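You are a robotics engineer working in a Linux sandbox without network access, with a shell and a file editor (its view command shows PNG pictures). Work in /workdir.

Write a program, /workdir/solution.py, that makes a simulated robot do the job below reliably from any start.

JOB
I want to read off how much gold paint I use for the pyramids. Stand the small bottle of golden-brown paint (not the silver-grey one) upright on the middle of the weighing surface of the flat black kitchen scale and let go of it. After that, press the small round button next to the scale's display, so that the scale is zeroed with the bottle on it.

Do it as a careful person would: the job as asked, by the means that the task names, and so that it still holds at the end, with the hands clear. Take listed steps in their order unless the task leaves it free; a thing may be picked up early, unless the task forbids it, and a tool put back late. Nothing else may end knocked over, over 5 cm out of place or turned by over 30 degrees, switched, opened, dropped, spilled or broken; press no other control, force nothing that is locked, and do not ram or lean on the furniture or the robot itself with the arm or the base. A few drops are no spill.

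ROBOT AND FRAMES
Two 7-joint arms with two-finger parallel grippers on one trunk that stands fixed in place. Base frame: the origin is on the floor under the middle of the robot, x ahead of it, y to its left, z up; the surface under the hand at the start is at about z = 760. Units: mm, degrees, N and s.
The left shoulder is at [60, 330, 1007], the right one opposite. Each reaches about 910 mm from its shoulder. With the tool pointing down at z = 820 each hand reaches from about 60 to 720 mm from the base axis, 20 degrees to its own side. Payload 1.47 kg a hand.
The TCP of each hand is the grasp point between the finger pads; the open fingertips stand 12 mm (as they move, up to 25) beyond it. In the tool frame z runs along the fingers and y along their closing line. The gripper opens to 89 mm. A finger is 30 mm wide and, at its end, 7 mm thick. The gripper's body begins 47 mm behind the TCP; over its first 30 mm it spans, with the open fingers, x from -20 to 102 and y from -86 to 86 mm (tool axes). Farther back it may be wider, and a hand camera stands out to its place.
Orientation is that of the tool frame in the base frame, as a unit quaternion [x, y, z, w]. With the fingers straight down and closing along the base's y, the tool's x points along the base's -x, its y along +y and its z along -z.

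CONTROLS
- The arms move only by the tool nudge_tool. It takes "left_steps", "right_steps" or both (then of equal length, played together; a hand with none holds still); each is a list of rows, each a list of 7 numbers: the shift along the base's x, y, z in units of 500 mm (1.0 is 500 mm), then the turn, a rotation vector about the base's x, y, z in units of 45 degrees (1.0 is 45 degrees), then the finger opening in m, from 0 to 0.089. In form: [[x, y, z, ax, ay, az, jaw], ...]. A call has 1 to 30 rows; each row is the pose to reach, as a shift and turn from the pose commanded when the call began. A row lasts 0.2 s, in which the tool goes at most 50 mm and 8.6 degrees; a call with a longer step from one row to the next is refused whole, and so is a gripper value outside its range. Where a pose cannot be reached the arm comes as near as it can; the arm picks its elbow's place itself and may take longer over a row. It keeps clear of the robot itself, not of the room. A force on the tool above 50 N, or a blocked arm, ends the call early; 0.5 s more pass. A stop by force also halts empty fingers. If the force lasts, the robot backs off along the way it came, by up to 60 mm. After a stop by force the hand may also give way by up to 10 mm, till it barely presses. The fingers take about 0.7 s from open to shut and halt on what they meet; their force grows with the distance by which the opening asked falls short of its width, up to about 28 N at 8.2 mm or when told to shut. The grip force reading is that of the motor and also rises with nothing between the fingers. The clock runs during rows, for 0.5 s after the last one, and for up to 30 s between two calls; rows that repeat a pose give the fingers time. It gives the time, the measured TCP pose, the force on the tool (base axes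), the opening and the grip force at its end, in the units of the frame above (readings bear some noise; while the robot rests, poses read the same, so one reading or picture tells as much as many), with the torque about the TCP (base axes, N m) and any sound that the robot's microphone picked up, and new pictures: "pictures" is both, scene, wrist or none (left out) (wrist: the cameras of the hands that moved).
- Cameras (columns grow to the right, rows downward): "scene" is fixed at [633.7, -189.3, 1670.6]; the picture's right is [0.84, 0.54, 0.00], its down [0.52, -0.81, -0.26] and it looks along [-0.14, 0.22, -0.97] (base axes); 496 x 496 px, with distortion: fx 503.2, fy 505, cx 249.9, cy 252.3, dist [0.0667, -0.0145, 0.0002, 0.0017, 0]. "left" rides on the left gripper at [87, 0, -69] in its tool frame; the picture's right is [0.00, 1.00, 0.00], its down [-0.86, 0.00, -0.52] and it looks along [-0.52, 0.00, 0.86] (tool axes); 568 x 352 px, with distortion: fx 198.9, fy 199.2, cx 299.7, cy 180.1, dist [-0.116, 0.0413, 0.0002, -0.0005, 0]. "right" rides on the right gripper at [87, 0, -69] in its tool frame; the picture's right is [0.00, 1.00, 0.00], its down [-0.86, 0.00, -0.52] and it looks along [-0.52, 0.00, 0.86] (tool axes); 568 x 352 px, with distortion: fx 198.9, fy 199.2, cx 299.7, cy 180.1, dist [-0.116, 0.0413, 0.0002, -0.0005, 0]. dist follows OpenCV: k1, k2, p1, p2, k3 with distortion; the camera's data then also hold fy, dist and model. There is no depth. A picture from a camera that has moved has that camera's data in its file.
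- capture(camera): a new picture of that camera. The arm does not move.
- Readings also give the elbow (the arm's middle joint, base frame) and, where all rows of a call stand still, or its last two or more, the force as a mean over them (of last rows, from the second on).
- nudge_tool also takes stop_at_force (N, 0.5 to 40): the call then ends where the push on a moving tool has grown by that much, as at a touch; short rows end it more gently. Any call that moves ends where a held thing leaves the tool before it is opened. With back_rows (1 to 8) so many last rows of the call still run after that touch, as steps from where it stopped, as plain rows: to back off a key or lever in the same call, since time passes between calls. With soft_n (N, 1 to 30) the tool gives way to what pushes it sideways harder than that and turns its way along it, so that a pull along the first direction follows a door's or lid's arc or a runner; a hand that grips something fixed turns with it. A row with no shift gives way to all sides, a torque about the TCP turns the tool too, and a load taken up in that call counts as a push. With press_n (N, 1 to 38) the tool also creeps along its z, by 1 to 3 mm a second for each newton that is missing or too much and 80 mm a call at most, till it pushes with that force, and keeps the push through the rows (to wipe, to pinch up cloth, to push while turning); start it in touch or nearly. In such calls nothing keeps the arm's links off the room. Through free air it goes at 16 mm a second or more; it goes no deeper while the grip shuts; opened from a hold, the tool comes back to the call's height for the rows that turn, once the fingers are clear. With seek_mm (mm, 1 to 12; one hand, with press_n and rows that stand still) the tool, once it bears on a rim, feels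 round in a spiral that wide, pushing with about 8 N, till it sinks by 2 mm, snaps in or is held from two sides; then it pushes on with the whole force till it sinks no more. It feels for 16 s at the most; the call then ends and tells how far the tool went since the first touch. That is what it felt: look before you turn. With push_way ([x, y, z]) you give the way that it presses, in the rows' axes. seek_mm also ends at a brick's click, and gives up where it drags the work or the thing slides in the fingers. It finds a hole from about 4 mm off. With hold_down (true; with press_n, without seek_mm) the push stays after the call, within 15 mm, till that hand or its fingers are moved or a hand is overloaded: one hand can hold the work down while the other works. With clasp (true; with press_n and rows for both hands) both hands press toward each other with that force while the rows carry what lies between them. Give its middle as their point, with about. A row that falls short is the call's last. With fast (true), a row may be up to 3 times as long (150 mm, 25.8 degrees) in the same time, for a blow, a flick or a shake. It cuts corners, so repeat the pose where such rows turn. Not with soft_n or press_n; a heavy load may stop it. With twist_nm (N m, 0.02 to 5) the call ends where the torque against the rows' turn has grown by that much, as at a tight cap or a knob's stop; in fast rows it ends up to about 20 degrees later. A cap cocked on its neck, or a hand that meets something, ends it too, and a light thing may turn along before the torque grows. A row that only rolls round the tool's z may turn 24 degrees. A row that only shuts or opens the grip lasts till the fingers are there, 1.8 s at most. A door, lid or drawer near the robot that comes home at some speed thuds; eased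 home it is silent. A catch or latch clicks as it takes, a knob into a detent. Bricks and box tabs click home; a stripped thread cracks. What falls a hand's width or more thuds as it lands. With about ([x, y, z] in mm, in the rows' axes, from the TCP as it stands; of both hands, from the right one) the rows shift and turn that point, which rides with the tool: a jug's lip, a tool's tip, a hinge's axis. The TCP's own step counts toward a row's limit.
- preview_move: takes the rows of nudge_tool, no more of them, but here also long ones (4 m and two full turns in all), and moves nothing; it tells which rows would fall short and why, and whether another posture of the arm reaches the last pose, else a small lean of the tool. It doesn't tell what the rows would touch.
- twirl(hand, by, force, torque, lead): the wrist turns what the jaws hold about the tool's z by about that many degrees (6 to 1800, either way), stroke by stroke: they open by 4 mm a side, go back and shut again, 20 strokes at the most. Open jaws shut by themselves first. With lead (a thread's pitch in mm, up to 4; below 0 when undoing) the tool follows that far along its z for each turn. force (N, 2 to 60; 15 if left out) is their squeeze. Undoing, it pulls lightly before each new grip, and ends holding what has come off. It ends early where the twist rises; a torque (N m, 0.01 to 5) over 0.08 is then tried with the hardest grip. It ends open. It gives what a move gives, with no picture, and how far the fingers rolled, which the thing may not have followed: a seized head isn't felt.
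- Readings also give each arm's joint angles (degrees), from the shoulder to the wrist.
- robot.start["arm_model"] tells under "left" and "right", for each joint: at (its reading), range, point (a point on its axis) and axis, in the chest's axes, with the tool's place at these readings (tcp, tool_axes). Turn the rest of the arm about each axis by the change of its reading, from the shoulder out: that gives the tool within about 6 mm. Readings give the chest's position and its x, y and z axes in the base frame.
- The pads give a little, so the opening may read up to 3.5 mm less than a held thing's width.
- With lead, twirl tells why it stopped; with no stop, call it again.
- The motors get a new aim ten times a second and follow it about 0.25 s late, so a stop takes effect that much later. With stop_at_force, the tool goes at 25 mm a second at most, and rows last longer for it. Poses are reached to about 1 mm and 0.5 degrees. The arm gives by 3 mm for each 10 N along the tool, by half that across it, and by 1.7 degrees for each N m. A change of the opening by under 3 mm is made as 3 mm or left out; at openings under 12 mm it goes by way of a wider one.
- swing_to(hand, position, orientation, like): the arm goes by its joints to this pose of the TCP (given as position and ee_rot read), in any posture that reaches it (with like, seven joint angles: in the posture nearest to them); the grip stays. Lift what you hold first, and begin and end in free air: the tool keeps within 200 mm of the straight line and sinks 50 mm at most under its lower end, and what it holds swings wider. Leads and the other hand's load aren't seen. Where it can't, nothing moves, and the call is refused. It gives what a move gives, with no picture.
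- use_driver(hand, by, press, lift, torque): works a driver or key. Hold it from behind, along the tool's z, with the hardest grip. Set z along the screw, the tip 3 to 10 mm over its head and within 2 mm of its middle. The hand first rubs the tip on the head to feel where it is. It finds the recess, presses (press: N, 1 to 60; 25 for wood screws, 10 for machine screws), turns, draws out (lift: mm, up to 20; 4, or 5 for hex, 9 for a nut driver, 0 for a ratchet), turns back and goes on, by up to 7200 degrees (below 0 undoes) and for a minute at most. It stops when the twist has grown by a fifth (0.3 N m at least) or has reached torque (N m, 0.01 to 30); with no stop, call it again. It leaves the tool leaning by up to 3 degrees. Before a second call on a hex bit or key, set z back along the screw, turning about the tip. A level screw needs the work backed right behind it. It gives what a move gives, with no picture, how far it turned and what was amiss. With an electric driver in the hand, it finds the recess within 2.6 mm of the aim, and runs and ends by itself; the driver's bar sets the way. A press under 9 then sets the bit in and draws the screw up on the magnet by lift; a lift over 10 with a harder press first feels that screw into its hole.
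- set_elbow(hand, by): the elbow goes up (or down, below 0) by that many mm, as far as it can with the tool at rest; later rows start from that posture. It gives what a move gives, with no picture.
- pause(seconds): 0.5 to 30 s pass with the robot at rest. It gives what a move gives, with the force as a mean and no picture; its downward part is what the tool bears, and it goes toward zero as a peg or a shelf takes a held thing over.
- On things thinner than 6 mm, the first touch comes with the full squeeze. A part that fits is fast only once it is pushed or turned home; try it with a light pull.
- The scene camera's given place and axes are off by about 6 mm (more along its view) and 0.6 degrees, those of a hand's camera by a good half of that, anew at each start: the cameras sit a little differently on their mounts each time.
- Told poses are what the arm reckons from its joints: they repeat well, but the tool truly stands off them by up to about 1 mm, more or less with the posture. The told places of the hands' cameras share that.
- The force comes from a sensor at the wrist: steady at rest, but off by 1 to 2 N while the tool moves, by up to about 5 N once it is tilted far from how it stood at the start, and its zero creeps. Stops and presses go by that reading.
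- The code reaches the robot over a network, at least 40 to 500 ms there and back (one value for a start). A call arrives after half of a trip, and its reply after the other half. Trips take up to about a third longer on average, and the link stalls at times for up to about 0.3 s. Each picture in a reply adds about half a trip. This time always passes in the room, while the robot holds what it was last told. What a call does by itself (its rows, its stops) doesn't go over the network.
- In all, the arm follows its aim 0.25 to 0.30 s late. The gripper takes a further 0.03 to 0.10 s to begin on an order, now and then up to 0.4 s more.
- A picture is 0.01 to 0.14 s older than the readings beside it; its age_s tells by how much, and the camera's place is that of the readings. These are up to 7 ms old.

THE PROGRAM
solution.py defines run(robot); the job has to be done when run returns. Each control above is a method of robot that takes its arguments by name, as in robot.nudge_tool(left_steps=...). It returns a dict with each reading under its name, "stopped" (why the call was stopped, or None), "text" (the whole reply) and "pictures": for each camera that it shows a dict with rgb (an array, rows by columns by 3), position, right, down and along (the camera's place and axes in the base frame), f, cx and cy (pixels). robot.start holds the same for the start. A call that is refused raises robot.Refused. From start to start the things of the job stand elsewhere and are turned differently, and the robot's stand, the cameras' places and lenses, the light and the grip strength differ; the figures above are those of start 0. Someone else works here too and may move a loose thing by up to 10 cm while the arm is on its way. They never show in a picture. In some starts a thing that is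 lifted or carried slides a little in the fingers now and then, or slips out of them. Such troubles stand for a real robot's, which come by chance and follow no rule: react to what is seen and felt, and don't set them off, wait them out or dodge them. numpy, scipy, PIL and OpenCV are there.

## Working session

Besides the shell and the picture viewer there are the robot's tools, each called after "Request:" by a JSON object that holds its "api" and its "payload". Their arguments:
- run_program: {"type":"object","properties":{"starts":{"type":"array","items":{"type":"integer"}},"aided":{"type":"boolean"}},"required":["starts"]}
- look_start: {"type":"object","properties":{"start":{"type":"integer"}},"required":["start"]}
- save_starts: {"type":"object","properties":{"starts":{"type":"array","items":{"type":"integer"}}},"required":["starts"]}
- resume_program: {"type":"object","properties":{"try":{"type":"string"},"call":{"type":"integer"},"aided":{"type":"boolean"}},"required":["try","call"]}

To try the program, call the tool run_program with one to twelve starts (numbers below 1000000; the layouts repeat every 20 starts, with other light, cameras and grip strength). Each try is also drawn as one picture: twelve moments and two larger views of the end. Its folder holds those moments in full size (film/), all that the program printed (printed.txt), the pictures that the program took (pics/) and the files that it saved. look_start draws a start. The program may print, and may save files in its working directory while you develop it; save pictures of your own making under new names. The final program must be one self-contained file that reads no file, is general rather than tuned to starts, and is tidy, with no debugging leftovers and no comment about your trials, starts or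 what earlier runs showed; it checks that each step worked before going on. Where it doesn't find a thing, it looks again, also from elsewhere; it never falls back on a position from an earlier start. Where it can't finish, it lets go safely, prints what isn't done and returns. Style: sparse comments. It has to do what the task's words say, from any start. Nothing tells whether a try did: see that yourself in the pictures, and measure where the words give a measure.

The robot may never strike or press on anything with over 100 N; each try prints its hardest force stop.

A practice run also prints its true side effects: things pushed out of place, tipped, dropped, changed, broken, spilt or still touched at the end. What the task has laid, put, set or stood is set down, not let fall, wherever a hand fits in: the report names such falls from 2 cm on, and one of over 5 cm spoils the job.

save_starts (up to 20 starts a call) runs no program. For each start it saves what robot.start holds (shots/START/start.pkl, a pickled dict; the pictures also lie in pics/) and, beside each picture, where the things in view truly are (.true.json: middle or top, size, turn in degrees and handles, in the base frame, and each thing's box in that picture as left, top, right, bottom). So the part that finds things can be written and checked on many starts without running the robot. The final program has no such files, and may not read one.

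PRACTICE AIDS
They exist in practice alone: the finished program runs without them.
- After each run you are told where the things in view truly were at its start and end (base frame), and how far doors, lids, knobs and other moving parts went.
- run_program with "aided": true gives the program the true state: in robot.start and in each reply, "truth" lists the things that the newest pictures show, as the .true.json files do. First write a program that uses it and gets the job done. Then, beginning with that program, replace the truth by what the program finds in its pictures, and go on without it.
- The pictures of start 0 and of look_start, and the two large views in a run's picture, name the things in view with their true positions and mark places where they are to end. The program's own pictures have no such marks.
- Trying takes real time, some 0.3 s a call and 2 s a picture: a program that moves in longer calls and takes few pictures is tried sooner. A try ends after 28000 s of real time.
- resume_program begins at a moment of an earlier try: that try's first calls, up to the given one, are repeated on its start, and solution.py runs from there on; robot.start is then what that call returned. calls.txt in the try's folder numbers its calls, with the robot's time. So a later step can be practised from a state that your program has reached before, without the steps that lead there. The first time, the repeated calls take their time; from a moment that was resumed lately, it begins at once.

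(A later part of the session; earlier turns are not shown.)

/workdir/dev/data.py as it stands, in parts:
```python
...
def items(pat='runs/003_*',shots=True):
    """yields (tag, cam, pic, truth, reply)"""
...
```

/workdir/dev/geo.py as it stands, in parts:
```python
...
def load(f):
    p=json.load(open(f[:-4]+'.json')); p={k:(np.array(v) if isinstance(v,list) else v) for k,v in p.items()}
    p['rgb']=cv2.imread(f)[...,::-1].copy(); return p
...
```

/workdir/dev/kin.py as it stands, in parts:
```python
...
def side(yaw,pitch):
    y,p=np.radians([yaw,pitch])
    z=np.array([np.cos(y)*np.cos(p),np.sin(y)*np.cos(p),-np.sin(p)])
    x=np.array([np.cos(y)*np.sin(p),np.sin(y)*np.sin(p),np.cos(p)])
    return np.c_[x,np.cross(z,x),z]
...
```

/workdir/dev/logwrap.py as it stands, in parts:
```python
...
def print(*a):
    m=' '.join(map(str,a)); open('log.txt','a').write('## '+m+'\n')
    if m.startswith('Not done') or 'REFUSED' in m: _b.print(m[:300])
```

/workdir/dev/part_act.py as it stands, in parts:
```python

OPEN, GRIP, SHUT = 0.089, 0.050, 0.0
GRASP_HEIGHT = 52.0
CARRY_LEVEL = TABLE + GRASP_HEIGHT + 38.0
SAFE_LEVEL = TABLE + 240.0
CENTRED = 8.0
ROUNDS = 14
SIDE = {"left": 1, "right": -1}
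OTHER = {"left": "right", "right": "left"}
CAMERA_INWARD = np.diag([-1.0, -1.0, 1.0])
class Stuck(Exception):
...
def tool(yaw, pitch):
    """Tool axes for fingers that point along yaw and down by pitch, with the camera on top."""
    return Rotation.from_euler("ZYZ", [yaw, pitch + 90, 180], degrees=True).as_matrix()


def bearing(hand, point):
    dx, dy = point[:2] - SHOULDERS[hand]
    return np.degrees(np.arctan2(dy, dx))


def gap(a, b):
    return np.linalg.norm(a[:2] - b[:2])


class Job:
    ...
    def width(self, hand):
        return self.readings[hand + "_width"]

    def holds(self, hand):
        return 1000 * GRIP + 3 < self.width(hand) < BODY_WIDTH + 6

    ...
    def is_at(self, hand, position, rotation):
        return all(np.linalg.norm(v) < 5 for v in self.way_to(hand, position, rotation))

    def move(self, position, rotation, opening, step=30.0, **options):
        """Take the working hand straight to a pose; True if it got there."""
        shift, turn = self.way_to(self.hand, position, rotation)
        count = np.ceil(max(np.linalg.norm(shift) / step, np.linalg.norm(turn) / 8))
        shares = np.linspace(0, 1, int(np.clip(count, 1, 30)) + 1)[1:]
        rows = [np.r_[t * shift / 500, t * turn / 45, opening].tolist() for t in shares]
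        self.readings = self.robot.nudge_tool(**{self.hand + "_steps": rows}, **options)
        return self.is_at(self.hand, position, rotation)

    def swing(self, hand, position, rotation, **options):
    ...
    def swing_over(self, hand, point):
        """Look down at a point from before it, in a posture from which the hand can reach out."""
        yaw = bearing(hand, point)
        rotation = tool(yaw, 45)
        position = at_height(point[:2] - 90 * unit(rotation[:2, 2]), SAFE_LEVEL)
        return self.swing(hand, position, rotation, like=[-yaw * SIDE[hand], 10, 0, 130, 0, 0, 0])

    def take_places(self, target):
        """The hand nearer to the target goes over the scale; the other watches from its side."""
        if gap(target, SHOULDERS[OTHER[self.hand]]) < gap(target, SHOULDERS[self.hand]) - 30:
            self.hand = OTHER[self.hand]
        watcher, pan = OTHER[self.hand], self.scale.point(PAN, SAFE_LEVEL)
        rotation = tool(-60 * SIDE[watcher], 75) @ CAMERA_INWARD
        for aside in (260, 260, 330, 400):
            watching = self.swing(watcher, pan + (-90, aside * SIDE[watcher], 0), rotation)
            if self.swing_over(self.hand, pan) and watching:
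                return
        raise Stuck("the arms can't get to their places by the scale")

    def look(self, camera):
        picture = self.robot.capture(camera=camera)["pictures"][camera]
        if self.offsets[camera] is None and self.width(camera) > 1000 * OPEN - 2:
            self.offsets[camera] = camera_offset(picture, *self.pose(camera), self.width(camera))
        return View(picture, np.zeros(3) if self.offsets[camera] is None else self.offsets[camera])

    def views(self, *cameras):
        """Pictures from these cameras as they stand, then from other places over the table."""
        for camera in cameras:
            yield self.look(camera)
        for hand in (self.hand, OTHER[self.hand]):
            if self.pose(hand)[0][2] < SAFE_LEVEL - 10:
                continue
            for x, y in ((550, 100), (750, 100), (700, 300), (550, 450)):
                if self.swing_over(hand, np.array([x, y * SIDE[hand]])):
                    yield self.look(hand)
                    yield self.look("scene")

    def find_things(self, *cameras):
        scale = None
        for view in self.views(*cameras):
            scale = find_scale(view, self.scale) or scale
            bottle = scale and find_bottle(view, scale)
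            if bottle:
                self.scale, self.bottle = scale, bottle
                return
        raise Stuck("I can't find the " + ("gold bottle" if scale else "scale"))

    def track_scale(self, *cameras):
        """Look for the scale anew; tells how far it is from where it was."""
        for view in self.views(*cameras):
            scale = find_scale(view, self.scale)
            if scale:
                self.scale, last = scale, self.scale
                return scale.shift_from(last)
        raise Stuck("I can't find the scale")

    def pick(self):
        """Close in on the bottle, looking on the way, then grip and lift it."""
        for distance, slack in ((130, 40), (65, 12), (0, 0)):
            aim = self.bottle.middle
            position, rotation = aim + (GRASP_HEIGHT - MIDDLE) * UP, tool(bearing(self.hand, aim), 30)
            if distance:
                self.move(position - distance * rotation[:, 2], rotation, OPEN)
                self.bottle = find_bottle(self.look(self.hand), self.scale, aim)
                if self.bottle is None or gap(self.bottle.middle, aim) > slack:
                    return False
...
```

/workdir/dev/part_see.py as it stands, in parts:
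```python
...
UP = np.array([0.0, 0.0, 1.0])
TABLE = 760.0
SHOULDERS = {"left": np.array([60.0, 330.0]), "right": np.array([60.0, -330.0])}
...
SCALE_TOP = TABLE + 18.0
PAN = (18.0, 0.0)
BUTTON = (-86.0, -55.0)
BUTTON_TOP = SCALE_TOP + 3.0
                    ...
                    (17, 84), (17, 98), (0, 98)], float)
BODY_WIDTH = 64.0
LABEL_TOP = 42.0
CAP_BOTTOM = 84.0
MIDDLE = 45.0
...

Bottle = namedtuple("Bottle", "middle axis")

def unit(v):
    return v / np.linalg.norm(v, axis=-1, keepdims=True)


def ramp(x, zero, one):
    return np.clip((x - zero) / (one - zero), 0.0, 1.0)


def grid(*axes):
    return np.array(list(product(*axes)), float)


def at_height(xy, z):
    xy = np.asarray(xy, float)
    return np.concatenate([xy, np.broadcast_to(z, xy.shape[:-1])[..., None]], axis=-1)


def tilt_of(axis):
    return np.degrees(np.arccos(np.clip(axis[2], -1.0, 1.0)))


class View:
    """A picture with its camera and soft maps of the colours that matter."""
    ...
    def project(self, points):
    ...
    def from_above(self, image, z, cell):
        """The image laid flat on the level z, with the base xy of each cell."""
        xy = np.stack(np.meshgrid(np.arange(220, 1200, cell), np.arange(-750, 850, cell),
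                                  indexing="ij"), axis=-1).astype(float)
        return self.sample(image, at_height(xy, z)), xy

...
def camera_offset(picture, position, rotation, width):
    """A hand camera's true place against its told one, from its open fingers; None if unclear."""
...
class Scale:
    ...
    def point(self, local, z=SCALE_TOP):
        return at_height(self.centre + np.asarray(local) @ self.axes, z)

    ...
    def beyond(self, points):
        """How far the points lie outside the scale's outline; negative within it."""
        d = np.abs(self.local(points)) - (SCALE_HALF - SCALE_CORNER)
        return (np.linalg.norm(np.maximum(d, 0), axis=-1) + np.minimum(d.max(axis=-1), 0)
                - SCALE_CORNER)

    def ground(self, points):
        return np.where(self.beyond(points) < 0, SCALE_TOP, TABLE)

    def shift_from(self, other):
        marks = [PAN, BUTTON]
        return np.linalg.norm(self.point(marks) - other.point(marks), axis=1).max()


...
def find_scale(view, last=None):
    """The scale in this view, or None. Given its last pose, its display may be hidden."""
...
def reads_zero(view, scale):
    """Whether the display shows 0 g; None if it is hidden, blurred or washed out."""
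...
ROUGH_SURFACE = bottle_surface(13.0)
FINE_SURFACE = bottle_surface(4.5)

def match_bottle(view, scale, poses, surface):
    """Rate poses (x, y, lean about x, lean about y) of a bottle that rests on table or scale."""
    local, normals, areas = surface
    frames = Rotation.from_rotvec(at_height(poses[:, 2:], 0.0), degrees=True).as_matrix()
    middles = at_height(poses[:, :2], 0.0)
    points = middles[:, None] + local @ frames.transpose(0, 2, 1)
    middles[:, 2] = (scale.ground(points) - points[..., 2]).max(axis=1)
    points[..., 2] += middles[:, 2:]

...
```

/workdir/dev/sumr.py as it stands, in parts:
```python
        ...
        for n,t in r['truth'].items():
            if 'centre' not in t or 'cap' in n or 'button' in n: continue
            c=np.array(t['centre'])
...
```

```bash
cd /workdir && python3 - <<'EOF'
s=open('dev/part_see.py').read()
s=s.replace('Bottle = namedtuple("Bottle", "middle axis")','Bottle = namedtuple("Bottle", "middle axes lying")')
s=s.replace('''def tilt_of(axis):
    return np.degrees(np.arccos(np.clip(axis[2], -1.0, 1.0)))
''','''def gap(a, b):
    return np.linalg.norm(a[..., :2] - b[..., :2], axis=-1)
''')
s=s.replace('BODY_WIDTH = 64.0','RADIUS = 32.0')
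i=s.index('def match_bottle')
s=s[:i]+'''def rest_bottle(scale, poses, lying):
    """Middles and axes of bottles at rest, for poses (x, y, heading if it lies)."""
    xy = poses[:, :2]
    if lying:
        way = np.c_[np.cos(np.radians(poses[:, 2])), np.sin(np.radians(poses[:, 2]))]
        lean = np.full(len(xy), np.pi / 2)
    else:
        # With its foot partly on the scale, it leans away from the edge.
        out = scale.beyond(xy)
        way = unit(np.c_[scale.beyond(xy + (1, 0)) - out, scale.beyond(xy + (0, 1)) - out] + 1e-9)
        lean = np.where((out > 0) & (out < RADIUS - 4), (SCALE_TOP - TABLE) / (RADIUS + np.abs(out)), 0)
    axes = Rotation.from_rotvec(np.cross(UP, at_height(way, 0.0)) * lean[:, None]).as_matrix()
    middles = at_height(xy, scale.ground(xy) + RADIUS * np.sin(lean))
    return middles if lying else middles + MIDDLE * axes[:, :, 2], axes


def match_bottle(view, middles, axes, surface):
    """Score bottle poses, with the shares of shoulder, cap and the whole that look right."""
    local, normals, areas = surface
    sight = (view.eye - middles)[:, None] @ axes - local
    distance = np.linalg.norm(sight, axis=-1)
    weight = areas * np.maximum((sight * normals).sum(axis=-1), 0) / distance ** 3
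    height = local[:, 2] + MIDDLE
    cap = height > CAP_BOTTOM
    # The cap hides part of the shoulder; from below, the body hides the cap.
    for radius, level, hidden in ((17, 98, ~cap), (17, 88, ~cap), (RADIUS, 52, cap)):
        along = (level - height) / (sight[..., 2] + 1e-6)
        miss = np.linalg.norm(local[:, :2] + along[..., None] * sight[..., :2], axis=-1)
        weight *= np.where(hidden & (along > 0), ramp(miss, radius - 1.5, radius + 1.5), 1)

    pixels = view.project(middles[:, None] + local @ axes.transpose(0, 2, 1))
    amber, black, table = (map_coordinates(image, pixels, order=1)
                           for image in (view.amber, view.black, view.table))
    agree = np.where(cap, 1.5 * black - 0.5 - 0.5 * amber, 1.5 * amber - 0.5) - 0.5 * table

    def share(values, part):
        return (weight * values * part).sum(axis=1) / ((weight * part).sum(axis=1) + 1e-12)

    shoulder = ~cap & (height > LABEL_TOP)
    return (weight * agree).sum(axis=1), np.c_[share(amber, shoulder), share(black, cap), share(agree, True)]


def fit_bottle(view, scale, seed, lying):
    """The best pose round the seed, with its score and shares."""
    steps = np.arange(-32, 33, 8)
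    poses = (*seed, 0) + grid(steps, steps, range(0, 360, 30) if lying else [0])
    pose = poses[match_bottle(view, *rest_bottle(scale, poses, lying), ROUGH_SURFACE)[0].argmax()]
    moves = grid((-1, 0, 1), (-1, 0, 1), (-2, 0, 2) if lying else [0])
    for size in (5, 4, 3, 2, 1.5, 1, 0.5):
        poses = pose + size * moves
        middles, axes = rest_bottle(scale, poses, lying)
        scores, shares = match_bottle(view, middles, axes, FINE_SURFACE)
        i = scores.argmax()
        pose = poses[i]
    return Bottle(middles[i], axes[i], lying), scores[i], shares[i]


def find_bottle(view, scale, near=None):
    """The golden-brown bottle in this view; None if it doesn't show."""
    amber, xy = view.from_above(view.amber * ramp(view.grey, 170, 130), TABLE + 50, 4.0)
    amber = cv2.GaussianBlur(amber, (0, 0), 4.5)
    peaks = (amber == cv2.dilate(amber, np.ones((15, 15)))) & (amber > 0.25)
    peaks &= np.minimum(*(gap(xy, shoulder) for shoulder in SHOULDERS.values())) < 1000
    if near is not None:
        peaks &= gap(xy, near) < 170
    found = []
    find_bottle.dbg = []
    for seed in xy[peaks][np.argsort(-amber[peaks])][:4]:
        standing, fallen = (fit_bottle(view, scale, seed, lying) for lying in (False, True))
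        find_bottle.dbg.append((standing, fallen))
        bottle, _, shares = fallen if fallen[1] > 1.05 * standing[1] else standing
        if (shares > (0.7, 0.55, 0.64)).all():
            found.append((shares[2], bottle))
    return max(found, key=lambda fit: fit[0])[1] if found else None
'''
open('dev/part_see.py','w').write(s)

a=open('dev/part_act.py').read()
a=a.replace('''def gap(a, b):
    return np.linalg.norm(a[:2] - b[:2])
''','''def grip_on(hand, bottle):
    """The hand's pose for gripping the bottle's body, and whether it can be stood up from that."""
    axis = bottle.axes[:, 2]
    position = bottle.middle + (GRIP_HEIGHT - MIDDLE) * axis
    if not bottle.lying:
        return position, bottle.axes @ tool(bearing(hand, position), PITCH), True
    heading = np.degrees(np.arctan2(axis[1], axis[0]))
    rotation = tool(heading, 90 + PITCH)
    rightable = gap(position - WRIST_LENGTH * rotation[:, 2], SHOULDERS[hand]) < 690
    if not rightable:
        rotation = tool(heading, 90 - PITCH)
    return position - 7 * rotation[:, 2], rotation, rightable
''')
a=a.replace('GRASP_HEIGHT = 52.0','GRIP_HEIGHT = 52.0\nPITCH = 30.0\nWRIST_LENGTH = 247.0').replace('GRASP_HEIGHT','GRIP_HEIGHT')
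a=a.replace('BODY_WIDTH + 6','2 * RADIUS + 6')
i=a.index('    def views(')
a=a[:i]+'''    def views(self, *cameras):
        """Pictures from these cameras as they stand, then from other places over the table."""
        for camera in cameras:
            yield self.look(camera)
        hands = [OTHER[self.hand]]
        if not self.holds():
            self.withdraw()
            hands.insert(0, self.hand)
        for hand, (x, y) in product(hands, LOOKOUTS):
            if self.swing_over(hand, np.array([x, y * SIDE[hand]])):
                yield self.look(hand)
                yield self.look("scene")

    def find_things(self, *cameras):
        scale = None
        for view in self.views(*cameras):
            scale = find_scale(view, self.scale) or scale
            bottle = scale and find_bottle(view, scale)
            if bottle:
                self.scale, self.bottle = scale, bottle
                return
        raise Stuck("I can't find the " + ("gold bottle" if scale else "scale"))

    def scale_moved(self, *cameras):
        for view in self.views(*cameras):
            scale = find_scale(view, self.scale)
            if scale:
                moved = scale.shift_from(self.scale) > 12
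                if moved:
                    self.scale = scale
                return moved
        raise Stuck("I can't find the scale")

    def pick(self):
        """Close in on the bottle, looking on the way, then grip and lift it."""
        for distance, slack in ((130, 45), (65, 20)):
            position, rotation, _ = grip_on(self.hand, self.bottle)
            if not self.move(position - distance * rotation[:, 2], rotation, OPEN):
                return False
            seen = find_bottle(self.look(self.hand), self.scale, position)
            print("close", seen and (seen.middle.round(), seen.axes[:, 2].round(2)))
            if not seen or seen.lying != self.bottle.lying or gap(seen.middle, self.bottle.middle) > slack:
                return False
            self.bottle = seen
        position, rotation, _ = grip_on(self.hand, self.bottle)
        if not self.move(position, rotation, OPEN, stop_at_force=8):
            return False
        self.move(position, rotation, GRIP)
        return self.width(self.hand) > 2 * RADIUS - 5 and self.carry(position, rotation, step=13)

    def carry(self, place, rotation, step=20.0):
        return self.move(at_height(place[:2], CARRY_LEVEL), rotation, GRIP, step) and self.holds()

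    def bring_to_pan(self):
        """Carry the bottle over the middle of the pan, following the scale if that is moved."""
        if not grip_on(self.hand, self.bottle)[2]:
            # A fallen bottle that is too far off to be righted is first laid nearer.
            place = self.scale.point((-60, 190 * SIDE[self.hand]))
            self.carry(place, tool(bearing(self.hand, place), 90 - PITCH))
            return False
        for _ in range(4):
            pan = self.scale.point(PAN)
            if not self.carry(pan, tool(bearing(self.hand, pan), PITCH)):
                return False
            if not self.scale_moved(OTHER[self.hand], self.hand, "scene"):
                return True
        return False

    def set_down(self):
        """Lower the bottle by feel and let go; True if it was held until something bore it."""
        position, rotation = self.pose(self.hand)
        standing = self.scale.ground(position) + GRIP_HEIGHT
        for _ in range(4):
            if not self.holds():
                return False
            self.move(at_height(position[:2], standing - 20), rotation, GRIP, step=2, stop_at_force=3)
            above, position = position, self.pose(self.hand)[0]
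            if abs(position[2] - standing) < 3 or position[2] > above[2] - 1.5:
                break
        held = self.holds()
        self.move(position, rotation, OPEN)
        return held

    def withdraw(self):
        position, rotation = self.pose(self.hand)
        if position[2] < SAFE_LEVEL - 10:
            position = position - 90 * rotation[:, 2]
            self.move(position, rotation, self.width(self.hand) / 1000)
            self.move(at_height(position[:2], SAFE_LEVEL), rotation, OPEN)

    def press_button(self):
        """Press the button with shut fingers; False if the hand didn't get to it."""
        button = self.scale.point(BUTTON, BUTTON_TOP)
        rotation = tool(self.scale.yaw - 10 * SIDE[self.hand], 90) @ CAMERA_INWARD
        if not self.swing(self.hand, at_height(button[:2], SAFE_LEVEL), rotation):
            raise Stuck("the button is out of reach")
        for height in (130, 45):
            self.move(button + height * UP, rotation, SHUT)
            if (self.scale_moved(self.hand, OTHER[self.hand])
                    or not self.is_at(self.hand, button + height * UP, rotation)):
                return False
        self.move(button + (SHUT_TIP - 10) * UP, rotation, SHUT, step=2, stop_at_force=8)
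        self.move(button + 110 * UP, rotation, SHUT)
        return True

    def display_is_zero(self):
        # The display takes a moment to follow the button.
        self.readings = self.robot.pause(seconds=2.5)
        for view in self.views(self.hand):
            scale = find_scale(view, self.scale)
            zero = scale and reads_zero(view, scale)
            print("display", zero, scale and reads_zero.dbg)
            if zero is not None:
                return zero
        raise Stuck("I pressed the button but can't read the display")

    def work(self):
        self.find_things("scene", "left", "right")
        self.hand = min(SHOULDERS, key=lambda hand: gap(self.bottle.middle, SHOULDERS[hand]))
        self.take_places(self.bottle.middle)
        for _ in range(ROUNDS):
            self.find_things(self.hand, "scene", OTHER[self.hand])
            off = gap(self.bottle.middle, self.scale.point(PAN))
            print("round", self.hand, self.bottle.middle.round(), self.bottle.axes[:, 2].round(2), self.scale.centre.round(), round(self.scale.yaw, 1), round(off, 1))
            if not self.stood or self.bottle.lying or off > CENTRED:
                self.stood = self.zeroed = False
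                self.take_places(self.bottle.middle)
                over_pan = self.pick() and self.bring_to_pan()
                self.stood = self.set_down() and over_pan
            elif not self.zeroed:
                self.take_places(self.scale.point(BUTTON))
                self.zeroed = self.press_button() and self.display_is_zero()
            else:
                return
            self.withdraw()
            self.take_places()
        raise Stuck("too many attempts failed")


def run(robot):
    job = Job(robot)
    try:
        job.work()
    except (Stuck, robot.Refused) as reason:
        if job.holds():
            job.set_down()
        job.withdraw()
        print("Not done:", reason)
'''
a=a.replace('''    def holds(self, hand):
        return 1000 * GRIP + 3 < self.width(hand) < 2 * RADIUS + 6''','''    def holds(self):
        return GRIP + 3 < self.width(self.hand) < 2 * RADIUS + 6''')
a=a.replace('OPEN, GRIP, SHUT = 0.089, 0.050, 0.0','OPEN, GRIP, SHUT = 89.0, 50.0, 0.0\nSHUT_TIP = 24.0')
a=a.replace('t * turn / 45, opening]','t * turn / 45, opening / 1000]').replace('1000 * OPEN - 2','OPEN - 2')
a=a.replace('self.width(self.hand) / 1000)','np.clip(self.width(self.hand), SHUT, OPEN))')
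a=a.replace('SIDE = {','LOOKOUTS = ((550, 100), (750, 100), (750, 300), (550, 400), (450, 200))\nSIDE = {')
a=a.replace('''    def take_places(self, target):
        """The hand nearer to the target goes over the scale; the other watches from its side."""
        if gap(target, SHOULDERS[OTHER[self.hand]]) < gap(target, SHOULDERS[self.hand]) - 30:
            self.hand = OTHER[self.hand]
''','''    def take_places(self, target=None):
        """The hand nearer to the target goes over the scale; the other watches from its side."""
        other = OTHER[self.hand]
        if target is not None and gap(target, SHOULDERS[other]) < gap(target, SHOULDERS[self.hand]) - 30:
            self.hand = other
''')
open('dev/part_act.py','w').write(a)
EOF
cat > dev/edge.py <<'EOF'


# ---- practice only: let the bottle go at the scale's edge once ----
_bring=Job.bring_to_pan
def _b2(self):
    if getattr(self,'dropped',False): return _bring(self)
    self.dropped=True
    k=int(abs(self.robot.start['left_position'][0]*10))%4
    b=(4,11,18,25)[k]
    p,R=self.pose(self.hand); pan=self.scale.point(PAN); x=self.scale.centre[0]+110+b
    q=pan+(p-pan)*(x-pan[0])/(p[0]-pan[0])
    print('EDGE',b)
    if self.carry(q,R): self.move(self.pose(self.hand)[0],R,OPEN)
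    return False
Job.bring_to_pan=_b2
EOF
sed -i "s/or 'button' in n/or 'button' in n or 'blank' in n/" dev/sumr.py
cat dev/part_see.py dev/part_act.py dev/edge.py dev/logwrap.py > solution.py; python3 -c "import solution"
cat > dev/ev_bottle.py <<'EOF'
import sys,time,collections,glob,pickle; sys.path.insert(0,'dev')
from part_see import *; from data import items
np.set_printoptions(precision=2,suppress=True,linewidth=200)
G=collections.defaultdict(list); cal={}; t0=time.time(); n=0
for pat in sys.argv[1:]:
  for tag,c,p,T,r in items(pat,shots=pat=='shots'):
    if 'kitchen scale' not in T or 'gold paint bottle' not in T: continue
    t=T['kitchen scale']; true=Scale(t['centre'][:2],t['yaw']+90); key=(tag.split(':')[0],c)
    if c!='scene' and key not in cal and r[c+'_width']>88:
        o=camera_offset(p,np.array(r[c+'_position']),Rotation.from_quat(r[c+'_ee_rot']).as_matrix(),r[c+'_width'])
        if o is not None: cal[key]=o
    if any(53<r[h+'_width']<70 or r[h+'_width']<5 for h in ('left','right')): continue
    v=View(p,cal.get(key,np.zeros(3))); b=find_bottle(v,true); n+=1
    B=np.array(T['gold paint bottle']['centre']); tilt=T['gold paint bottle']['tilt']
    own=[d for d in find_bottle.dbg if min(gap(d[0][0].middle,B),gap(d[1][0].middle,B))<40]
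    kind='scene' if c=='scene' else 'close' if np.linalg.norm(v.eye-B)<260 else 'hand'
    state='lying' if tilt>60 else 'lean' if tilt>5 else 'scale' if B[2]>815 else 'table'
    e=None if b is None else np.r_[b.middle-B,np.degrees(np.arccos(b.axes[2,2]))-tilt]
    if e is not None and (np.linalg.norm(e[:2])>(30 if c=='scene' else 12) or abs(e[3])>10): print('BAD',tag,c,kind,state,e,[(round(o[1][1]/o[0][1],2),o[0][2],o[1][2]) for o in own[:1]])
    G[state,kind].append((e,own[0][1][1]/own[0][0][1] if own else np.nan))
for k,v in sorted(G.items()):
    e=np.array([x[0] for x in v if x[0] is not None]); q=np.array([x[1] for x in v])
    print(k,len(e),'/',len(v),*(['med',np.median(e,0),'sd',e.std(0)] if len(e) else []),'lying/standing',np.nanpercentile(q,[0,50,90,100]))
print((time.time()-t0)/n)
EOF
python3 dev/ev_bottle.py shots 'runs/006_*' 2>&1 | grep -v -i warn
```

```text
BAD shots/1 left hand table [189.  462.5 -15.   90. ] [(np.float64(1.06), array([0.86, 0.5 , 0.67]), array([0.67, 0.7 , 0.86]))]
BAD shots/5 right hand table [-12.  -7.  -2.   0.] [(np.float64(0.99), array([0.87, 0.63, 0.74]), array([0.89, 0.31, 0.9 ]))]
BAD shots/13 right hand table [-17.    3.5 -15.   90. ] [(np.float64(1.28), array([0.78, 0.25, 0.49]), array([0.72, 0.98, 0.69]))]
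BAD shots/21 left hand table [-21.   -4.5 -15.   90. ] [(np.float64(1.31), array([0.79, 0.  , 0.51]), array([0.72, 0.96, 0.71]))]
BAD shots/33 left hand table [ 11.5  -6.5 -15.   90. ] [(np.float64(1.06), array([0.91, 0.06, 0.68]), array([0.87, 0.66, 0.92]))]
BAD shots/39 left hand table [191.  469.5 -15.   90. ] [(np.float64(0.97), array([0.93, 0.53, 0.76]), array([0.8 , 0.7 , 0.93]))]
('scale', 'hand') 22 / 22 med [ 1.  0. -2.  0.] sd [1.65 1.14 0.   0.  ] lying/standing [0.4  0.55 0.63 0.67]
('table', 'close') 49 / 49 med [-1.5  0.  -2.   0. ] sd [1.57 0.56 0.   0.  ] lying/standing [0.28 0.54 0.77 0.78]
('table', 'hand') 63 / 106 med [-1.  -1.5 -2.   0. ] sd [34.13 82.03  3.51 24.33] lying/standing [-3.04  0.92  1.26  9.89]
('table', 'scene') 53 / 53 med [-1.5 -3.  -2.   0. ] sd [8.41 6.59 0.   0.  ] lying/standing [-0.11  0.09  0.35  0.47]
0.5696102681367293
```

```bash
cd /workdir && python3 - <<'EOF'
s=open('dev/part_see.py').read()
s=s.replace('''        standing, fallen = (fit_bottle(view, scale, seed, lying) for lying in (False, True))
        find_bottle.dbg.append((standing, fallen))
        bottle, _, shares = fallen if fallen[1] > 1.05 * standing[1] else standing
''','''        # Only a steep view tells a lying bottle from a standing one.
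        steep = gap(view.eye, seed) < view.eye[2] - TABLE
        fits = [fit_bottle(view, scale, seed, lying) for lying in {False, bool(steep)}]
        find_bottle.dbg.append((fits[0], fits[-1]))
        bottle, _, shares = max(fits, key=lambda fit: fit[1])
''')
open('dev/part_see.py','w').write(s)
import pickle
print([(i,(4,11,18,25)[int(abs(pickle.load(open(f'shots/{i}/start.pkl','rb'))['left_position'][0]*10))%4]) for i in range(20)])
EOF
cat dev/part_see.py dev/part_act.py dev/edge.py dev/logwrap.py > solution.py; python3 dev/ev_bottle.py shots 2>&1 | grep -v -i warn
```

```text
[(0, 18), (1, 11), (2, 18), (3, 18), (4, 25), (5, 11), (6, 4), (7, 11), (8, 4), (9, 25), (10, 18), (11, 18), (12, 11), (13, 11), (14, 18), (15, 18), (16, 25), (17, 18), (18, 4), (19, 11)]
BAD shots/5 right hand table [-12.  -7.  -2.   0.] [(np.float64(1.0), array([0.87, 0.63, 0.74]), array([0.87, 0.63, 0.74]))]
('table', 'hand') 33 / 80 med [-4. -2. -2.  0.] sd [4.54 2.13 0.   0.  ] lying/standing [0.89 1.   1.   1.  ]
('table', 'scene') 40 / 40 med [-3.25 -2.75 -2.    0.  ] sd [8.13 6.02 0.   0.  ] lying/standing [-0.11  0.07  0.33  0.47]
0.22425423860549926
```

Request:
{"api": "run_program", "payload": {"starts": [6,18,1,2,9], "aided": true}}

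```text
start 6: the program ran to its end; ended at 192 s after 129 calls; force stops 0; side effects: gold paint tipped; picture: runs/007_start6/film.png
truly, at the start (base frame, mm): gold paint bottle middle [874.0, 109.0, 807.0], turned 107.0 degrees; kitchen scale pan top [578.0, 0.0, 778.0], turned -90.0 degrees; kitchen scale tare button middle [474.0, -55.0, 779.0], slid to -0.0 (shut 0.0, open 2.0); kitchen scale middle [560.0, 0.0, 769.0], turned -90.0 degrees; folded gold pyramid middle [724.0, -292.0, 792.0], its own corners [[847.0, -300.0, 767.0], [847.0, -291.0, 767.0], [661.0, -182.0, 762.0], [655.0, -398.0, 762.0]], 73% lying open
truly, at the end (base frame, mm): gold paint bottle middle [487.0, -210.0, 792.0], turned -74.0 degrees; kitchen scale pan top [578.0, 0.0, 778.0], turned -90.0 degrees; kitchen scale tare button middle [474.0, -55.0, 779.0], slid to -0.0 (shut 0.0, open 2.0); kitchen scale middle [560.0, 0.0, 769.0], turned -90.0 degrees; gold paint cap middle [527.0, -199.0, 792.0], turned -74.0 degrees; wide flat brush middle [701.0, 330.0, 767.0], turned 2.0 degrees; medium flat brush middle [706.0, 389.0, 766.0], turned -2.0 degrees; dish of silver paint middle [760.0, 230.0, 774.0], turned -90.0 degrees; narrow flat brush middle [696.0, 443.0, 766.0], turned 4.0 degrees; folded gold pyramid middle [724.0, -292.0, 792.0], its own corners [[847.0, -300.0, 767.0], [847.0, -291.0, 767.0], [661.0, -182.0, 762.0], [655.0, -398.0, 762.0]], 73% lying open; top silver blank middle [777.0, -289.0, 764.0], its own corners [[676.0, -151.0, 764.0], [622.0, -360.0, 761.0], [834.0, -414.0, 767.0], [892.0, -209.0, 766.0]], 100% lying open
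truly, parts that move: kitchen scale tare button slides from 0 (shut) to 2 (open) mm: -0 at the start, -0 to -0 on the way, -0 at the end
Not done: too many attempts failed

start 18: the program ran to its end; ended at 205 s after 116 calls; force stops 0; side effects: gold paint tipped; picture: runs/007_start18/film.png
truly, at the start (base frame, mm): gold paint bottle middle [794.0, -83.0, 807.0], turned 177.0 degrees; kitchen scale pan top [578.0, -50.0, 778.0], turned -90.0 degrees; kitchen scale tare button middle [474.0, -105.0, 779.0], slid to -0.0 (shut 0.0, open 2.0); kitchen scale middle [560.0, -50.0, 769.0], turned -90.0 degrees; dish of silver paint middle [760.0, 180.0, 774.0], turned -90.0 degrees; wide flat brush middle [701.0, 280.0, 767.0], turned 2.0 degrees; gold paint cap middle [794.0, -83.0, 849.0], turned 177.0 degrees; medium flat brush middle [706.0, 339.0, 766.0], turned -2.0 degrees; folded gold pyramid middle [724.0, -342.0, 792.0], its own corners [[847.0, -350.0, 767.0], [847.0, -341.0, 767.0], [661.0, -232.0, 762.0], [655.0, -448.0, 762.0]], 73% lying open; narrow flat brush middle [696.0, 393.0, 766.0], turned 4.0 degrees
truly, at the end (base frame, mm): gold paint bottle middle [499.0, -241.0, 792.0], turned 106.0 degrees; kitchen scale pan top [578.0, -50.0, 778.0], turned -90.0 degrees; kitchen scale tare button middle [474.0, -105.0, 779.0], slid to -0.0 (shut 0.0, open 2.0); kitchen scale middle [560.0, -50.0, 769.0], turned -90.0 degrees; gold paint cap middle [540.0, -232.0, 792.0], turned 106.0 degrees; wide flat brush middle [701.0, 280.0, 767.0], turned 2.0 degrees; medium flat brush middle [706.0, 339.0, 766.0], turned -2.0 degrees; dish of silver paint middle [760.0, 180.0, 774.0], turned -90.0 degrees; narrow flat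 brush middle [696.0, 393.0, 766.0], turned 4.0 degrees; folded gold pyramid middle [724.0, -342.0, 792.0], its own corners [[847.0, -350.0, 767.0], [847.0, -341.0, 767.0], [661.0, -232.0, 762.0], [655.0, -448.0, 762.0]], 73% lying open; dish of gold paint middle [860.0, 180.0, 774.0], turned -90.0 degrees; top silver blank middle [777.0, -339.0, 764.0], its own corners [[676.0, -201.0, 764.0], [622.0, -410.0, 761.0], [834.0, -464.0, 767.0], [892.0, -259.0, 766.0]], 100% lying open
truly, parts that move: kitchen scale tare button slides from 0 (shut) to 2 (open) mm: -0 at the start, -0 to -0 on the way, -0 at the end
Not done: too many attempts failed

start 1: the program ran to its end; ended at 85 s after 46 calls; force stops 0; side effects: none; picture: runs/007_start1/film.png
truly, at the start (base frame, mm): gold paint bottle middle [892.0, 86.0, 807.0], turned 22.0 degrees; kitchen scale pan top [578.0, 100.0, 778.0], turned -90.0 degrees; kitchen scale tare button middle [474.0, 45.0, 779.0], slid to -0.0 (shut 0.0, open 2.0); kitchen scale middle [560.0, 100.0, 769.0], turned -90.0 degrees; folded gold pyramid middle [724.0, -192.0, 792.0], its own corners [[847.0, -200.0, 767.0], [847.0, -191.0, 767.0], [661.0, -82.0, 762.0], [655.0, -298.0, 762.0]], 73% lying open; top silver blank middle [778.0, -189.0, 764.0], its own corners [[676.0, -51.0, 764.0], [622.0, -260.0, 761.0], [834.0, -314.0, 767.0], [892.0, -109.0, 766.0]], 100% lying open; gold pyramid blank middle [785.0, -199.0, 763.0], its own corners [[650.0, -79.0, 762.0], [652.0, -292.0, 762.0], [863.0, -315.0, 764.0], [884.0, -101.0, 765.0]], 100% lying open; gold pyramid blank middle [784.0, -203.0, 761.0], its own corners [[654.0, -82.0, 761.0], [646.0, -302.0, 761.0], [865.0, -320.0, 762.0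], [884.0, -99.0, 762.0]], 100% lying open; silver pyramid blank middle [785.0, -206.0, 761.0], its own corners [[653.0, -84.0, 760.0], [649.0, -306.0, 760.0], [862.0, -322.0, 762.0], [889.0, -104.0, 761.0]], 100% lying open; silver pyramid blank middle [787.0, -203.0, 762.0], its own corners [[658.0, -82.0, 761.0], [642.0, -295.0, 762.0], [869.0, -318.0, 764.0], [891.0, -107.0, 764.0]], 100% lying open; silver pyramid blank middle [788.0, -205.0, 762.0], its own corners [[656.0, -84.0, 761.0], [648.0, -299.0, 761.0], [868.0, -320.0, 763.0], [892.0, -107.0, 763.0]], 100% lying open
truly, at the end (base frame, mm): gold paint bottle middle [581.0, 98.0, 825.0], turned 19.0 degrees; kitchen scale pan top [578.0, 100.0, 778.0], turned -90.0 degrees; kitchen scale tare button middle [474.0, 45.0, 779.0], slid to -0.0 (shut 0.0, open 2.0); gold paint cap middle [581.0, 98.0, 867.0], turned 19.0 degrees; kitchen scale middle [560.0, 100.0, 769.0], turned -90.0 degrees; folded gold pyramid middle [724.0, -192.0, 792.0], its own corners [[847.0, -200.0, 767.0], [847.0, -191.0, 767.0], [661.0, -82.0, 762.0], [655.0, -298.0, 762.0]], 73% lying open; top silver blank middle [778.0, -189.0, 764.0], its own corners [[676.0, -51.0, 764.0], [622.0, -260.0, 761.0], [834.0, -314.0, 767.0], [892.0, -109.0, 766.0]], 100% lying open; gold pyramid blank middle [785.0, -199.0, 763.0], its own corners [[650.0, -79.0, 762.0], [652.0, -292.0, 762.0], [863.0, -315.0, 764.0], [884.0, -101.0, 765.0]], 100% lying open; gold pyramid blank middle [784.0, -203.0, 761.0], its own corners [[654.0, -82.0, 761.0], [646.0, -302.0, 761.0], [865.0, -320.0, 762.0], [884.0, -99.0, 762.0]], 100% lying open; silver pyramid blank middle [785.0, -206.0, 761.0], its own corners [[653.0, -84.0, 760.0], [649.0, -306.0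, 760.0], [862.0, -322.0, 762.0], [889.0, -104.0, 761.0]], 100% lying open; silver pyramid blank middle [787.0, -203.0, 762.0], its own corners [[658.0, -82.0, 761.0], [642.0, -295.0, 762.0], [869.0, -318.0, 764.0], [891.0, -107.0, 764.0]], 100% lying open; silver pyramid blank middle [788.0, -205.0, 762.0], its own corners [[656.0, -84.0, 761.0], [648.0, -299.0, 761.0], [868.0, -320.0, 763.0], [892.0, -107.0, 763.0]], 100% lying open; dish of silver paint middle [760.0, 330.0, 774.0], turned -90.0 degrees; wide flat brush middle [701.0, 430.0, 767.0], turned 2.0 degrees
truly, parts that move: kitchen scale tare button slides from 0 (shut) to 2 (open) mm: -0 at the start, -0 to 1.6 on the way, -0 at the end

start 2: the program ran to its end; ended at 198 s after 117 calls; force stops 0; side effects: gold paint tipped; picture: runs/007_start2/film.png
truly, at the start (base frame, mm): gold paint bottle middle [943.0, 293.0, 807.0], turned -143.0 degrees; kitchen scale pan top [578.0, 300.0, 778.0], turned -90.0 degrees; kitchen scale tare button middle [474.0, 245.0, 779.0], slid to -0.0 (shut 0.0, open 2.0); folded gold pyramid middle [724.0, 8.0, 792.0], its own corners [[847.0, 0.0, 767.0], [847.0, 9.0, 767.0], [661.0, 118.0, 762.0], [655.0, -98.0, 762.0]], 73% lying open; kitchen scale middle [560.0, 300.0, 769.0], turned -90.0 degrees; top silver blank middle [778.0, 11.0, 764.0], its own corners [[676.0, 149.0, 764.0], [622.0, -60.0, 761.0], [835.0, -113.0, 767.0], [892.0, 91.0, 766.0]], 100% lying open; gold pyramid blank middle [785.0, 1.0, 763.0], its own corners [[650.0, 121.0, 762.0], [652.0, -92.0, 762.0], [863.0, -115.0, 764.0], [884.0, 99.0, 765.0]], 100% lying open; gold pyramid blank middle [784.0, -3.0, 761.0], its own corners [[654.0, 118.0, 761.0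], [646.0, -102.0, 761.0], [865.0, -119.0, 762.0], [884.0, 101.0, 762.0]], 100% lying open; silver pyramid blank middle [785.0, -6.0, 761.0], its own corners [[653.0, 116.0, 760.0], [649.0, -105.0, 760.0], [862.0, -122.0, 762.0], [889.0, 96.0, 761.0]], 100% lying open; silver pyramid blank middle [787.0, -3.0, 762.0], its own corners [[658.0, 118.0, 761.0], [642.0, -95.0, 762.0], [869.0, -118.0, 764.0], [891.0, 93.0, 764.0]], 100% lying open; silver pyramid blank middle [788.0, -5.0, 762.0], its own corners [[656.0, 116.0, 761.0], [648.0, -99.0, 761.0], [868.0, -120.0, 763.0], [892.0, 93.0, 763.0]], 100% lying open; wide flat brush middle [701.0, 630.0, 767.0], turned 2.0 degrees; dish of silver paint middle [760.0, 530.0, 774.0], turned -90.0 degrees; medium flat brush middle [706.0, 689.0, 766.0], turned -2.0 degrees
truly, at the end (base frame, mm): gold paint bottle middle [481.0, 486.0, 792.0], turned -68.0 degrees; kitchen scale pan top [578.0, 300.0, 778.0], turned -90.0 degrees; kitchen scale tare button middle [474.0, 245.0, 779.0], slid to -0.0 (shut 0.0, open 2.0); kitchen scale middle [560.0, 300.0, 769.0], turned -90.0 degrees; gold paint cap middle [520.0, 502.0, 792.0], turned -68.0 degrees; folded gold pyramid middle [724.0, 8.0, 792.0], its own corners [[847.0, 0.0, 767.0], [847.0, 9.0, 767.0], [661.0, 118.0, 762.0], [655.0, -98.0, 762.0]], 73% lying open; top silver blank middle [778.0, 11.0, 764.0], its own corners [[676.0, 149.0, 764.0], [622.0, -60.0, 761.0], [835.0, -113.0, 767.0], [892.0, 91.0, 766.0]], 100% lying open; gold pyramid blank middle [785.0, 1.0, 763.0], its own corners [[650.0, 121.0, 762.0], [652.0, -92.0, 762.0], [863.0, -115.0, 764.0], [884.0, 99.0, 765.0]], 100% lying open; gold pyramid blank middle [784.0, -3.0, 761.0], its own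 corners [[654.0, 118.0, 761.0], [646.0, -102.0, 761.0], [865.0, -119.0, 762.0], [884.0, 101.0, 762.0]], 100% lying open; silver pyramid blank middle [785.0, -6.0, 761.0], its own corners [[653.0, 116.0, 760.0], [649.0, -105.0, 760.0], [862.0, -122.0, 762.0], [889.0, 96.0, 761.0]], 100% lying open; silver pyramid blank middle [787.0, -3.0, 762.0], its own corners [[658.0, 118.0, 761.0], [642.0, -95.0, 762.0], [869.0, -118.0, 764.0], [891.0, 93.0, 764.0]], 100% lying open; silver pyramid blank middle [788.0, -5.0, 762.0], its own corners [[656.0, 116.0, 761.0], [648.0, -99.0, 761.0], [868.0, -120.0, 763.0], [892.0, 93.0, 763.0]], 100% lying open; dish of silver paint middle [760.0, 530.0, 774.0], turned -90.0 degrees
truly, parts that move: kitchen scale tare button slides from 0 (shut) to 2 (open) mm: -0 at the start, -0 to -0 on the way, -0 at the end
Not done: too many attempts failed

start 9: the program ran to its end; ended at 80 s after 48 calls; force stops 0; side effects: none; picture: runs/007_start9/film.png
truly, at the start (base frame, mm): gold paint bottle middle [818.0, 21.0, 807.0], turned 82.0 degrees; kitchen scale pan top [628.0, 0.0, 778.0], turned -90.0 degrees; kitchen scale tare button middle [524.0, -55.0, 779.0], slid to -0.0 (shut 0.0, open 2.0); kitchen scale middle [610.0, 0.0, 769.0], turned -90.0 degrees; folded gold pyramid middle [774.0, -292.0, 792.0], its own corners [[897.0, -300.0, 767.0], [897.0, -291.0, 767.0], [711.0, -182.0, 762.0], [705.0, -398.0, 762.0]], 73% lying open; gold paint cap middle [818.0, 21.0, 849.0], turned 82.0 degrees
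truly, at the end (base frame, mm): gold paint bottle middle [631.0, -2.0, 825.0], turned 75.0 degrees; kitchen scale tare button middle [524.0, -55.0, 779.0], slid to -0.0 (shut 0.0, open 2.0); gold paint cap middle [631.0, -2.0, 867.0], turned 75.0 degrees; kitchen scale middle [610.0, 0.0, 769.0], turned -90.0 degrees; wide flat brush middle [751.0, 330.0, 767.0], turned 2.0 degrees; medium flat brush middle [756.0, 389.0, 766.0], turned -2.0 degrees; dish of silver paint middle [810.0, 230.0, 774.0], turned -90.0 degrees; narrow flat brush middle [746.0, 443.0, 766.0], turned 4.0 degrees; folded gold pyramid middle [774.0, -292.0, 792.0], its own corners [[897.0, -300.0, 767.0], [897.0, -291.0, 767.0], [711.0, -182.0, 762.0], [705.0, -398.0, 762.0]], 73% lying open; dish of gold paint middle [910.0, 230.0, 774.0], turned -90.0 degrees; top silver blank middle [827.0, -289.0, 764.0], its own corners [[726.0, -151.0, 764.0], [672.0, -360.0, 761.0], [884.0, -414.0, 767.0], [942.0, -209.0, 766.0]], 100% lying open; gold pyramid blank middle [835.0, -299.0, 763.0], its own corners [[700.0, -179.0, 762.0], [702.0, -392.0, 762.0], [913.0, -415.0, 764.0], [934.0, -201.0, 765.0]], 100% lying open
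truly, parts that move: kitchen scale tare button slides from 0 (shut) to 2 (open) mm: -0 at the start, -0 to 1.4 on the way, -0 at the end
```

```bash
cd /workdir && for d in runs/007_*; do echo $d; grep -a '##\|STOP.*\(left the\|short\|reach\)' $d/log.txt | sed -e 's/array//g' | cut -c1-110 | head -22; done
```

```text
runs/007_start1
## round left [896.  86. 805.] [0. 0. 1.] [563.  99.] 0.2 314.3
## close (([893.,  86., 805.]), ([0., 0., 1.]))
## close (([892.,  86., 805.]), ([0., 0., 1.]))
## EDGE 11
## round left [701.  95. 814.] [0.44 0.   0.9 ] [563. 100.] 0.2 119.6
## close (([701.,  96., 814.]), ([0.43, 0.  , 0.9 ]))
## close (([701.,  96., 814.]), ([0.43, 0.  , 0.9 ]))
## round left [584.  98. 823.] [ 0. -0.  1.] [563. 100.] 0.2 2.8
## display True [8.913e+01 5.500e-01 1.000e-02 9.000e-01]
## round left [584.  98. 823.] [ 0. -0.  1.] [564.  99.] 0.2 2.9
runs/007_start18
## round right [792. -83. 805.] [0. 0. 1.] [560. -50.] 0.0 217.0
## close (([793., -83., 805.]), ([0., 0., 1.]))
## close (([792., -84., 805.]), ([0., 0., 1.]))
## EDGE 4
## round right [740. -77. 792.] [ 1.   -0.05  0.  ] [558. -52.] 0.1 166.0
## close (([742., -76., 792.]), ([ 1.  , -0.02,  0.  ]))
## close (([742., -76., 792.]), ([ 1.  , -0.02,  0.  ]))
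## round right [ 494. -244.  792.] [0.98 0.19 0.  ] [558. -52.] 0.1 208.6
## close None
## round right [ 494. -244.  792.] [0.98 0.19 0.  ] [558. -52.] 0.1 208.6
## close None
## round right [ 494. -243.  792.] [0.98 0.19 0.  ] [558. -52.] 0.1 208.2
## close None
## round right [ 494. -243.  792.] [0.98 0.19 0.  ] [558. -52.] 0.1 208.1
## close None
## round right [ 494. -243.  792.] [0.98 0.19 0.  ] [558. -52.] 0.1 208.1
## close None
## round right [ 494. -243.  792.] [0.98 0.19 0.  ] [558. -52.] 0.1 208.1
## close None
## round right [ 494. -243.  792.] [0.98 0.19 0.  ] [558. -52.] 0.1 208.1
## close None
## round right [ 494. -243.  792.] [0.98 0.19 0.  ] [558. -52.] 0.1 208.1
runs/007_start2
## round left [931. 291. 805.] [0. 0. 1.] [545. 296.] 0.4 368.1
## close (([942., 293., 805.]), ([0., 0., 1.]))
## close (([942., 293., 805.]), ([0., 0., 1.]))
## EDGE 18
## round left [728. 278. 792.] [0.99 0.12 0.  ] [545. 296.] 0.4 166.1
## close (([741., 282., 792.]), ([0.99, 0.12, 0.  ]))
## close (([743., 282., 792.]), ([1.  , 0.07, 0.  ]))
## round left [462. 480. 792.] [0.91 0.41 0.  ] [545. 296.] 0.5 210.0
## close None
## round left [462. 480. 792.] [0.91 0.41 0.  ] [545. 296.] 0.4 210.2
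## close None
## round left [462. 480. 792.] [0.91 0.41 0.  ] [545. 296.] 0.4 210.3
## close None
## round left [462. 480. 792.] [0.91 0.41 0.  ] [545. 296.] 0.4 210.3
## close None
## round left [462. 480. 792.] [0.91 0.41 0.  ] [545. 296.] 0.4 210.2
## close None
## round left [462. 480. 792.] [0.91 0.41 0.  ] [545. 296.] 0.4 210.3
## close None
## round left [462. 480. 792.] [0.91 0.41 0.  ] [545. 296.] 0.4 210.2
## close None
## round left [462. 480. 792.] [0.91 0.41 0.  ] [545. 296.] 0.4 210.2
runs/007_start6
## round left [876. 106. 805.] [0. 0. 1.] [563.  -2.] -0.1 313.9
## close (([876., 108., 805.]), ([0., 0., 1.]))
## close (([876., 108., 805.]), ([0., 0., 1.]))
## EDGE 4
## round left [756. -49. 792.] [1.   0.07 0.  ] [563.  -2.] -0.2 181.5
## close None
## round right [736. -60. 792.] [0.99 0.1  0.  ] [543. -15.] 0.5 181.2
## close (([750., -46., 792.]), ([0.99, 0.12, 0.  ]))
## close (([750., -47., 792.]), ([1.  , 0.09, 0.  ]))
## round right [ 466. -230.  792.] [0.96 0.29 0.  ] [543. -15.] 0.4 234.6
## close (([ 482., -213.,  792.]), ([0.96, 0.28, 0.  ]))
## close None
## round right [ 466. -230.  792.] [0.96 0.29 0.  ] [543. -15.] 0.4 234.7
## close None
## round right [ 466. -230.  792.] [0.96 0.29 0.  ] [543. -15.] 0.3 234.6
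## close (([ 482., -212.,  792.]), ([0.96, 0.28, 0.  ]))
## close None
## round right [ 466. -230.  792.] [0.96 0.29 0.  ] [543. -15.] 0.4 234.7
## close None
## round right [ 466. -230.  792.] [0.96 0.29 0.  ] [543. -15.] 0.4 234.7
## close None
## round right [ 466. -230.  792.] [0.96 0.29 0.  ] [543. -15.] 0.4 234.6
runs/007_start9
## round left [817.  22. 805.] [0. 0. 1.] [611.   0.] 0.2 189.0
## close (([818.,  21., 805.]), ([0., 0., 1.]))
## close (([818.,  22., 805.]), ([0., 0., 1.]))
## EDGE 25
[14] nudge_tool left t=25.3 p=[746.3, 13.7, 850.8] F=[1.9, -1.0, 1.6] w=49.9 g=0.0 STOP stopped in row 4 (left
## round left [752.   9. 805.] [0. 0. 1.] [611.  -1.] 0.1 123.5
## close (([750.,  11., 805.]), ([0., 0., 1.]))
## close (([752.,  10., 805.]), ([0., 0., 1.]))
## round left [632.  -2. 823.] [ 0. -0.  1.] [611.   0.] 0.2 4.4
## display True [9.042e+01 5.400e-01 3.000e-02 9.000e-01]
## round right [632.  -0. 823.] [ 0. -0.  1.] [611.   2.] -0.4 3.9
```

```bash
cd /workdir && cat > dev/sh2.py <<'EOF'
import sys,pickle,cv2,numpy as np
def sheet(sel,out='dev/sheet.png',n=3,scale=.8):
    ims=[]
    for d,ns in sel:
        for r in pickle.load(open(d+'/rec.pkl','rb')):
            if r['n'] in ns:
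                for c,p in (r['reply'].get('pictures') or {}).items():
                    im=p['rgb'][...,::-1].copy()
                    if c=='scene': im=np.pad(cv2.resize(im,(352,352),interpolation=cv2.INTER_AREA),((0,0),(0,216),(0,0)))
                    cv2.putText(im,f"{d.split('start')[1]}:{r['n']} {c}",(5,20),0,.6,(255,255,0),2); ims.append(im)
    while len(ims)%n: ims.append(ims[0]*0)
    cv2.imwrite(out,cv2.resize(np.vstack([np.hstack(ims[i:i+n]) for i in range(0,len(ims),n)]),None,fx=scale,fy=scale,interpolation=cv2.INTER_AREA))
if __name__=='__main__':
    sheet([(a.split(':')[0],[int(x) for x in a.split(':')[1].split(',')]) for a in sys.argv[1:]])
EOF
for s in 18 6 2; do grep -a -B1 'close None' runs/007_start$s/log.txt | grep -a capture | head -2 | cut -c1-20; done | tr '\n' ' '; python3 - <<'EOF'
import sys,re; sys.path.insert(0,'/workdir/dev')
from sh2 import sheet
sel=[]
for s in (18,6,2):
    L=open(f'/workdir/runs/007_start{s}/log.txt').read().split('\n')
    ns=[int(re.match(r'\[(\d+)',L[i-1]).group(1)) for i,l in enumerate(L) if 'close None' in l][:2]
    sel.append((f'/workdir/runs/007_start{s}',ns))
sheet(sel)
EOF
```

```text
[36] capture right | [43] capture right | [23] capture right | [50] capture right | [37] capture left |  [44] capture left |  
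```

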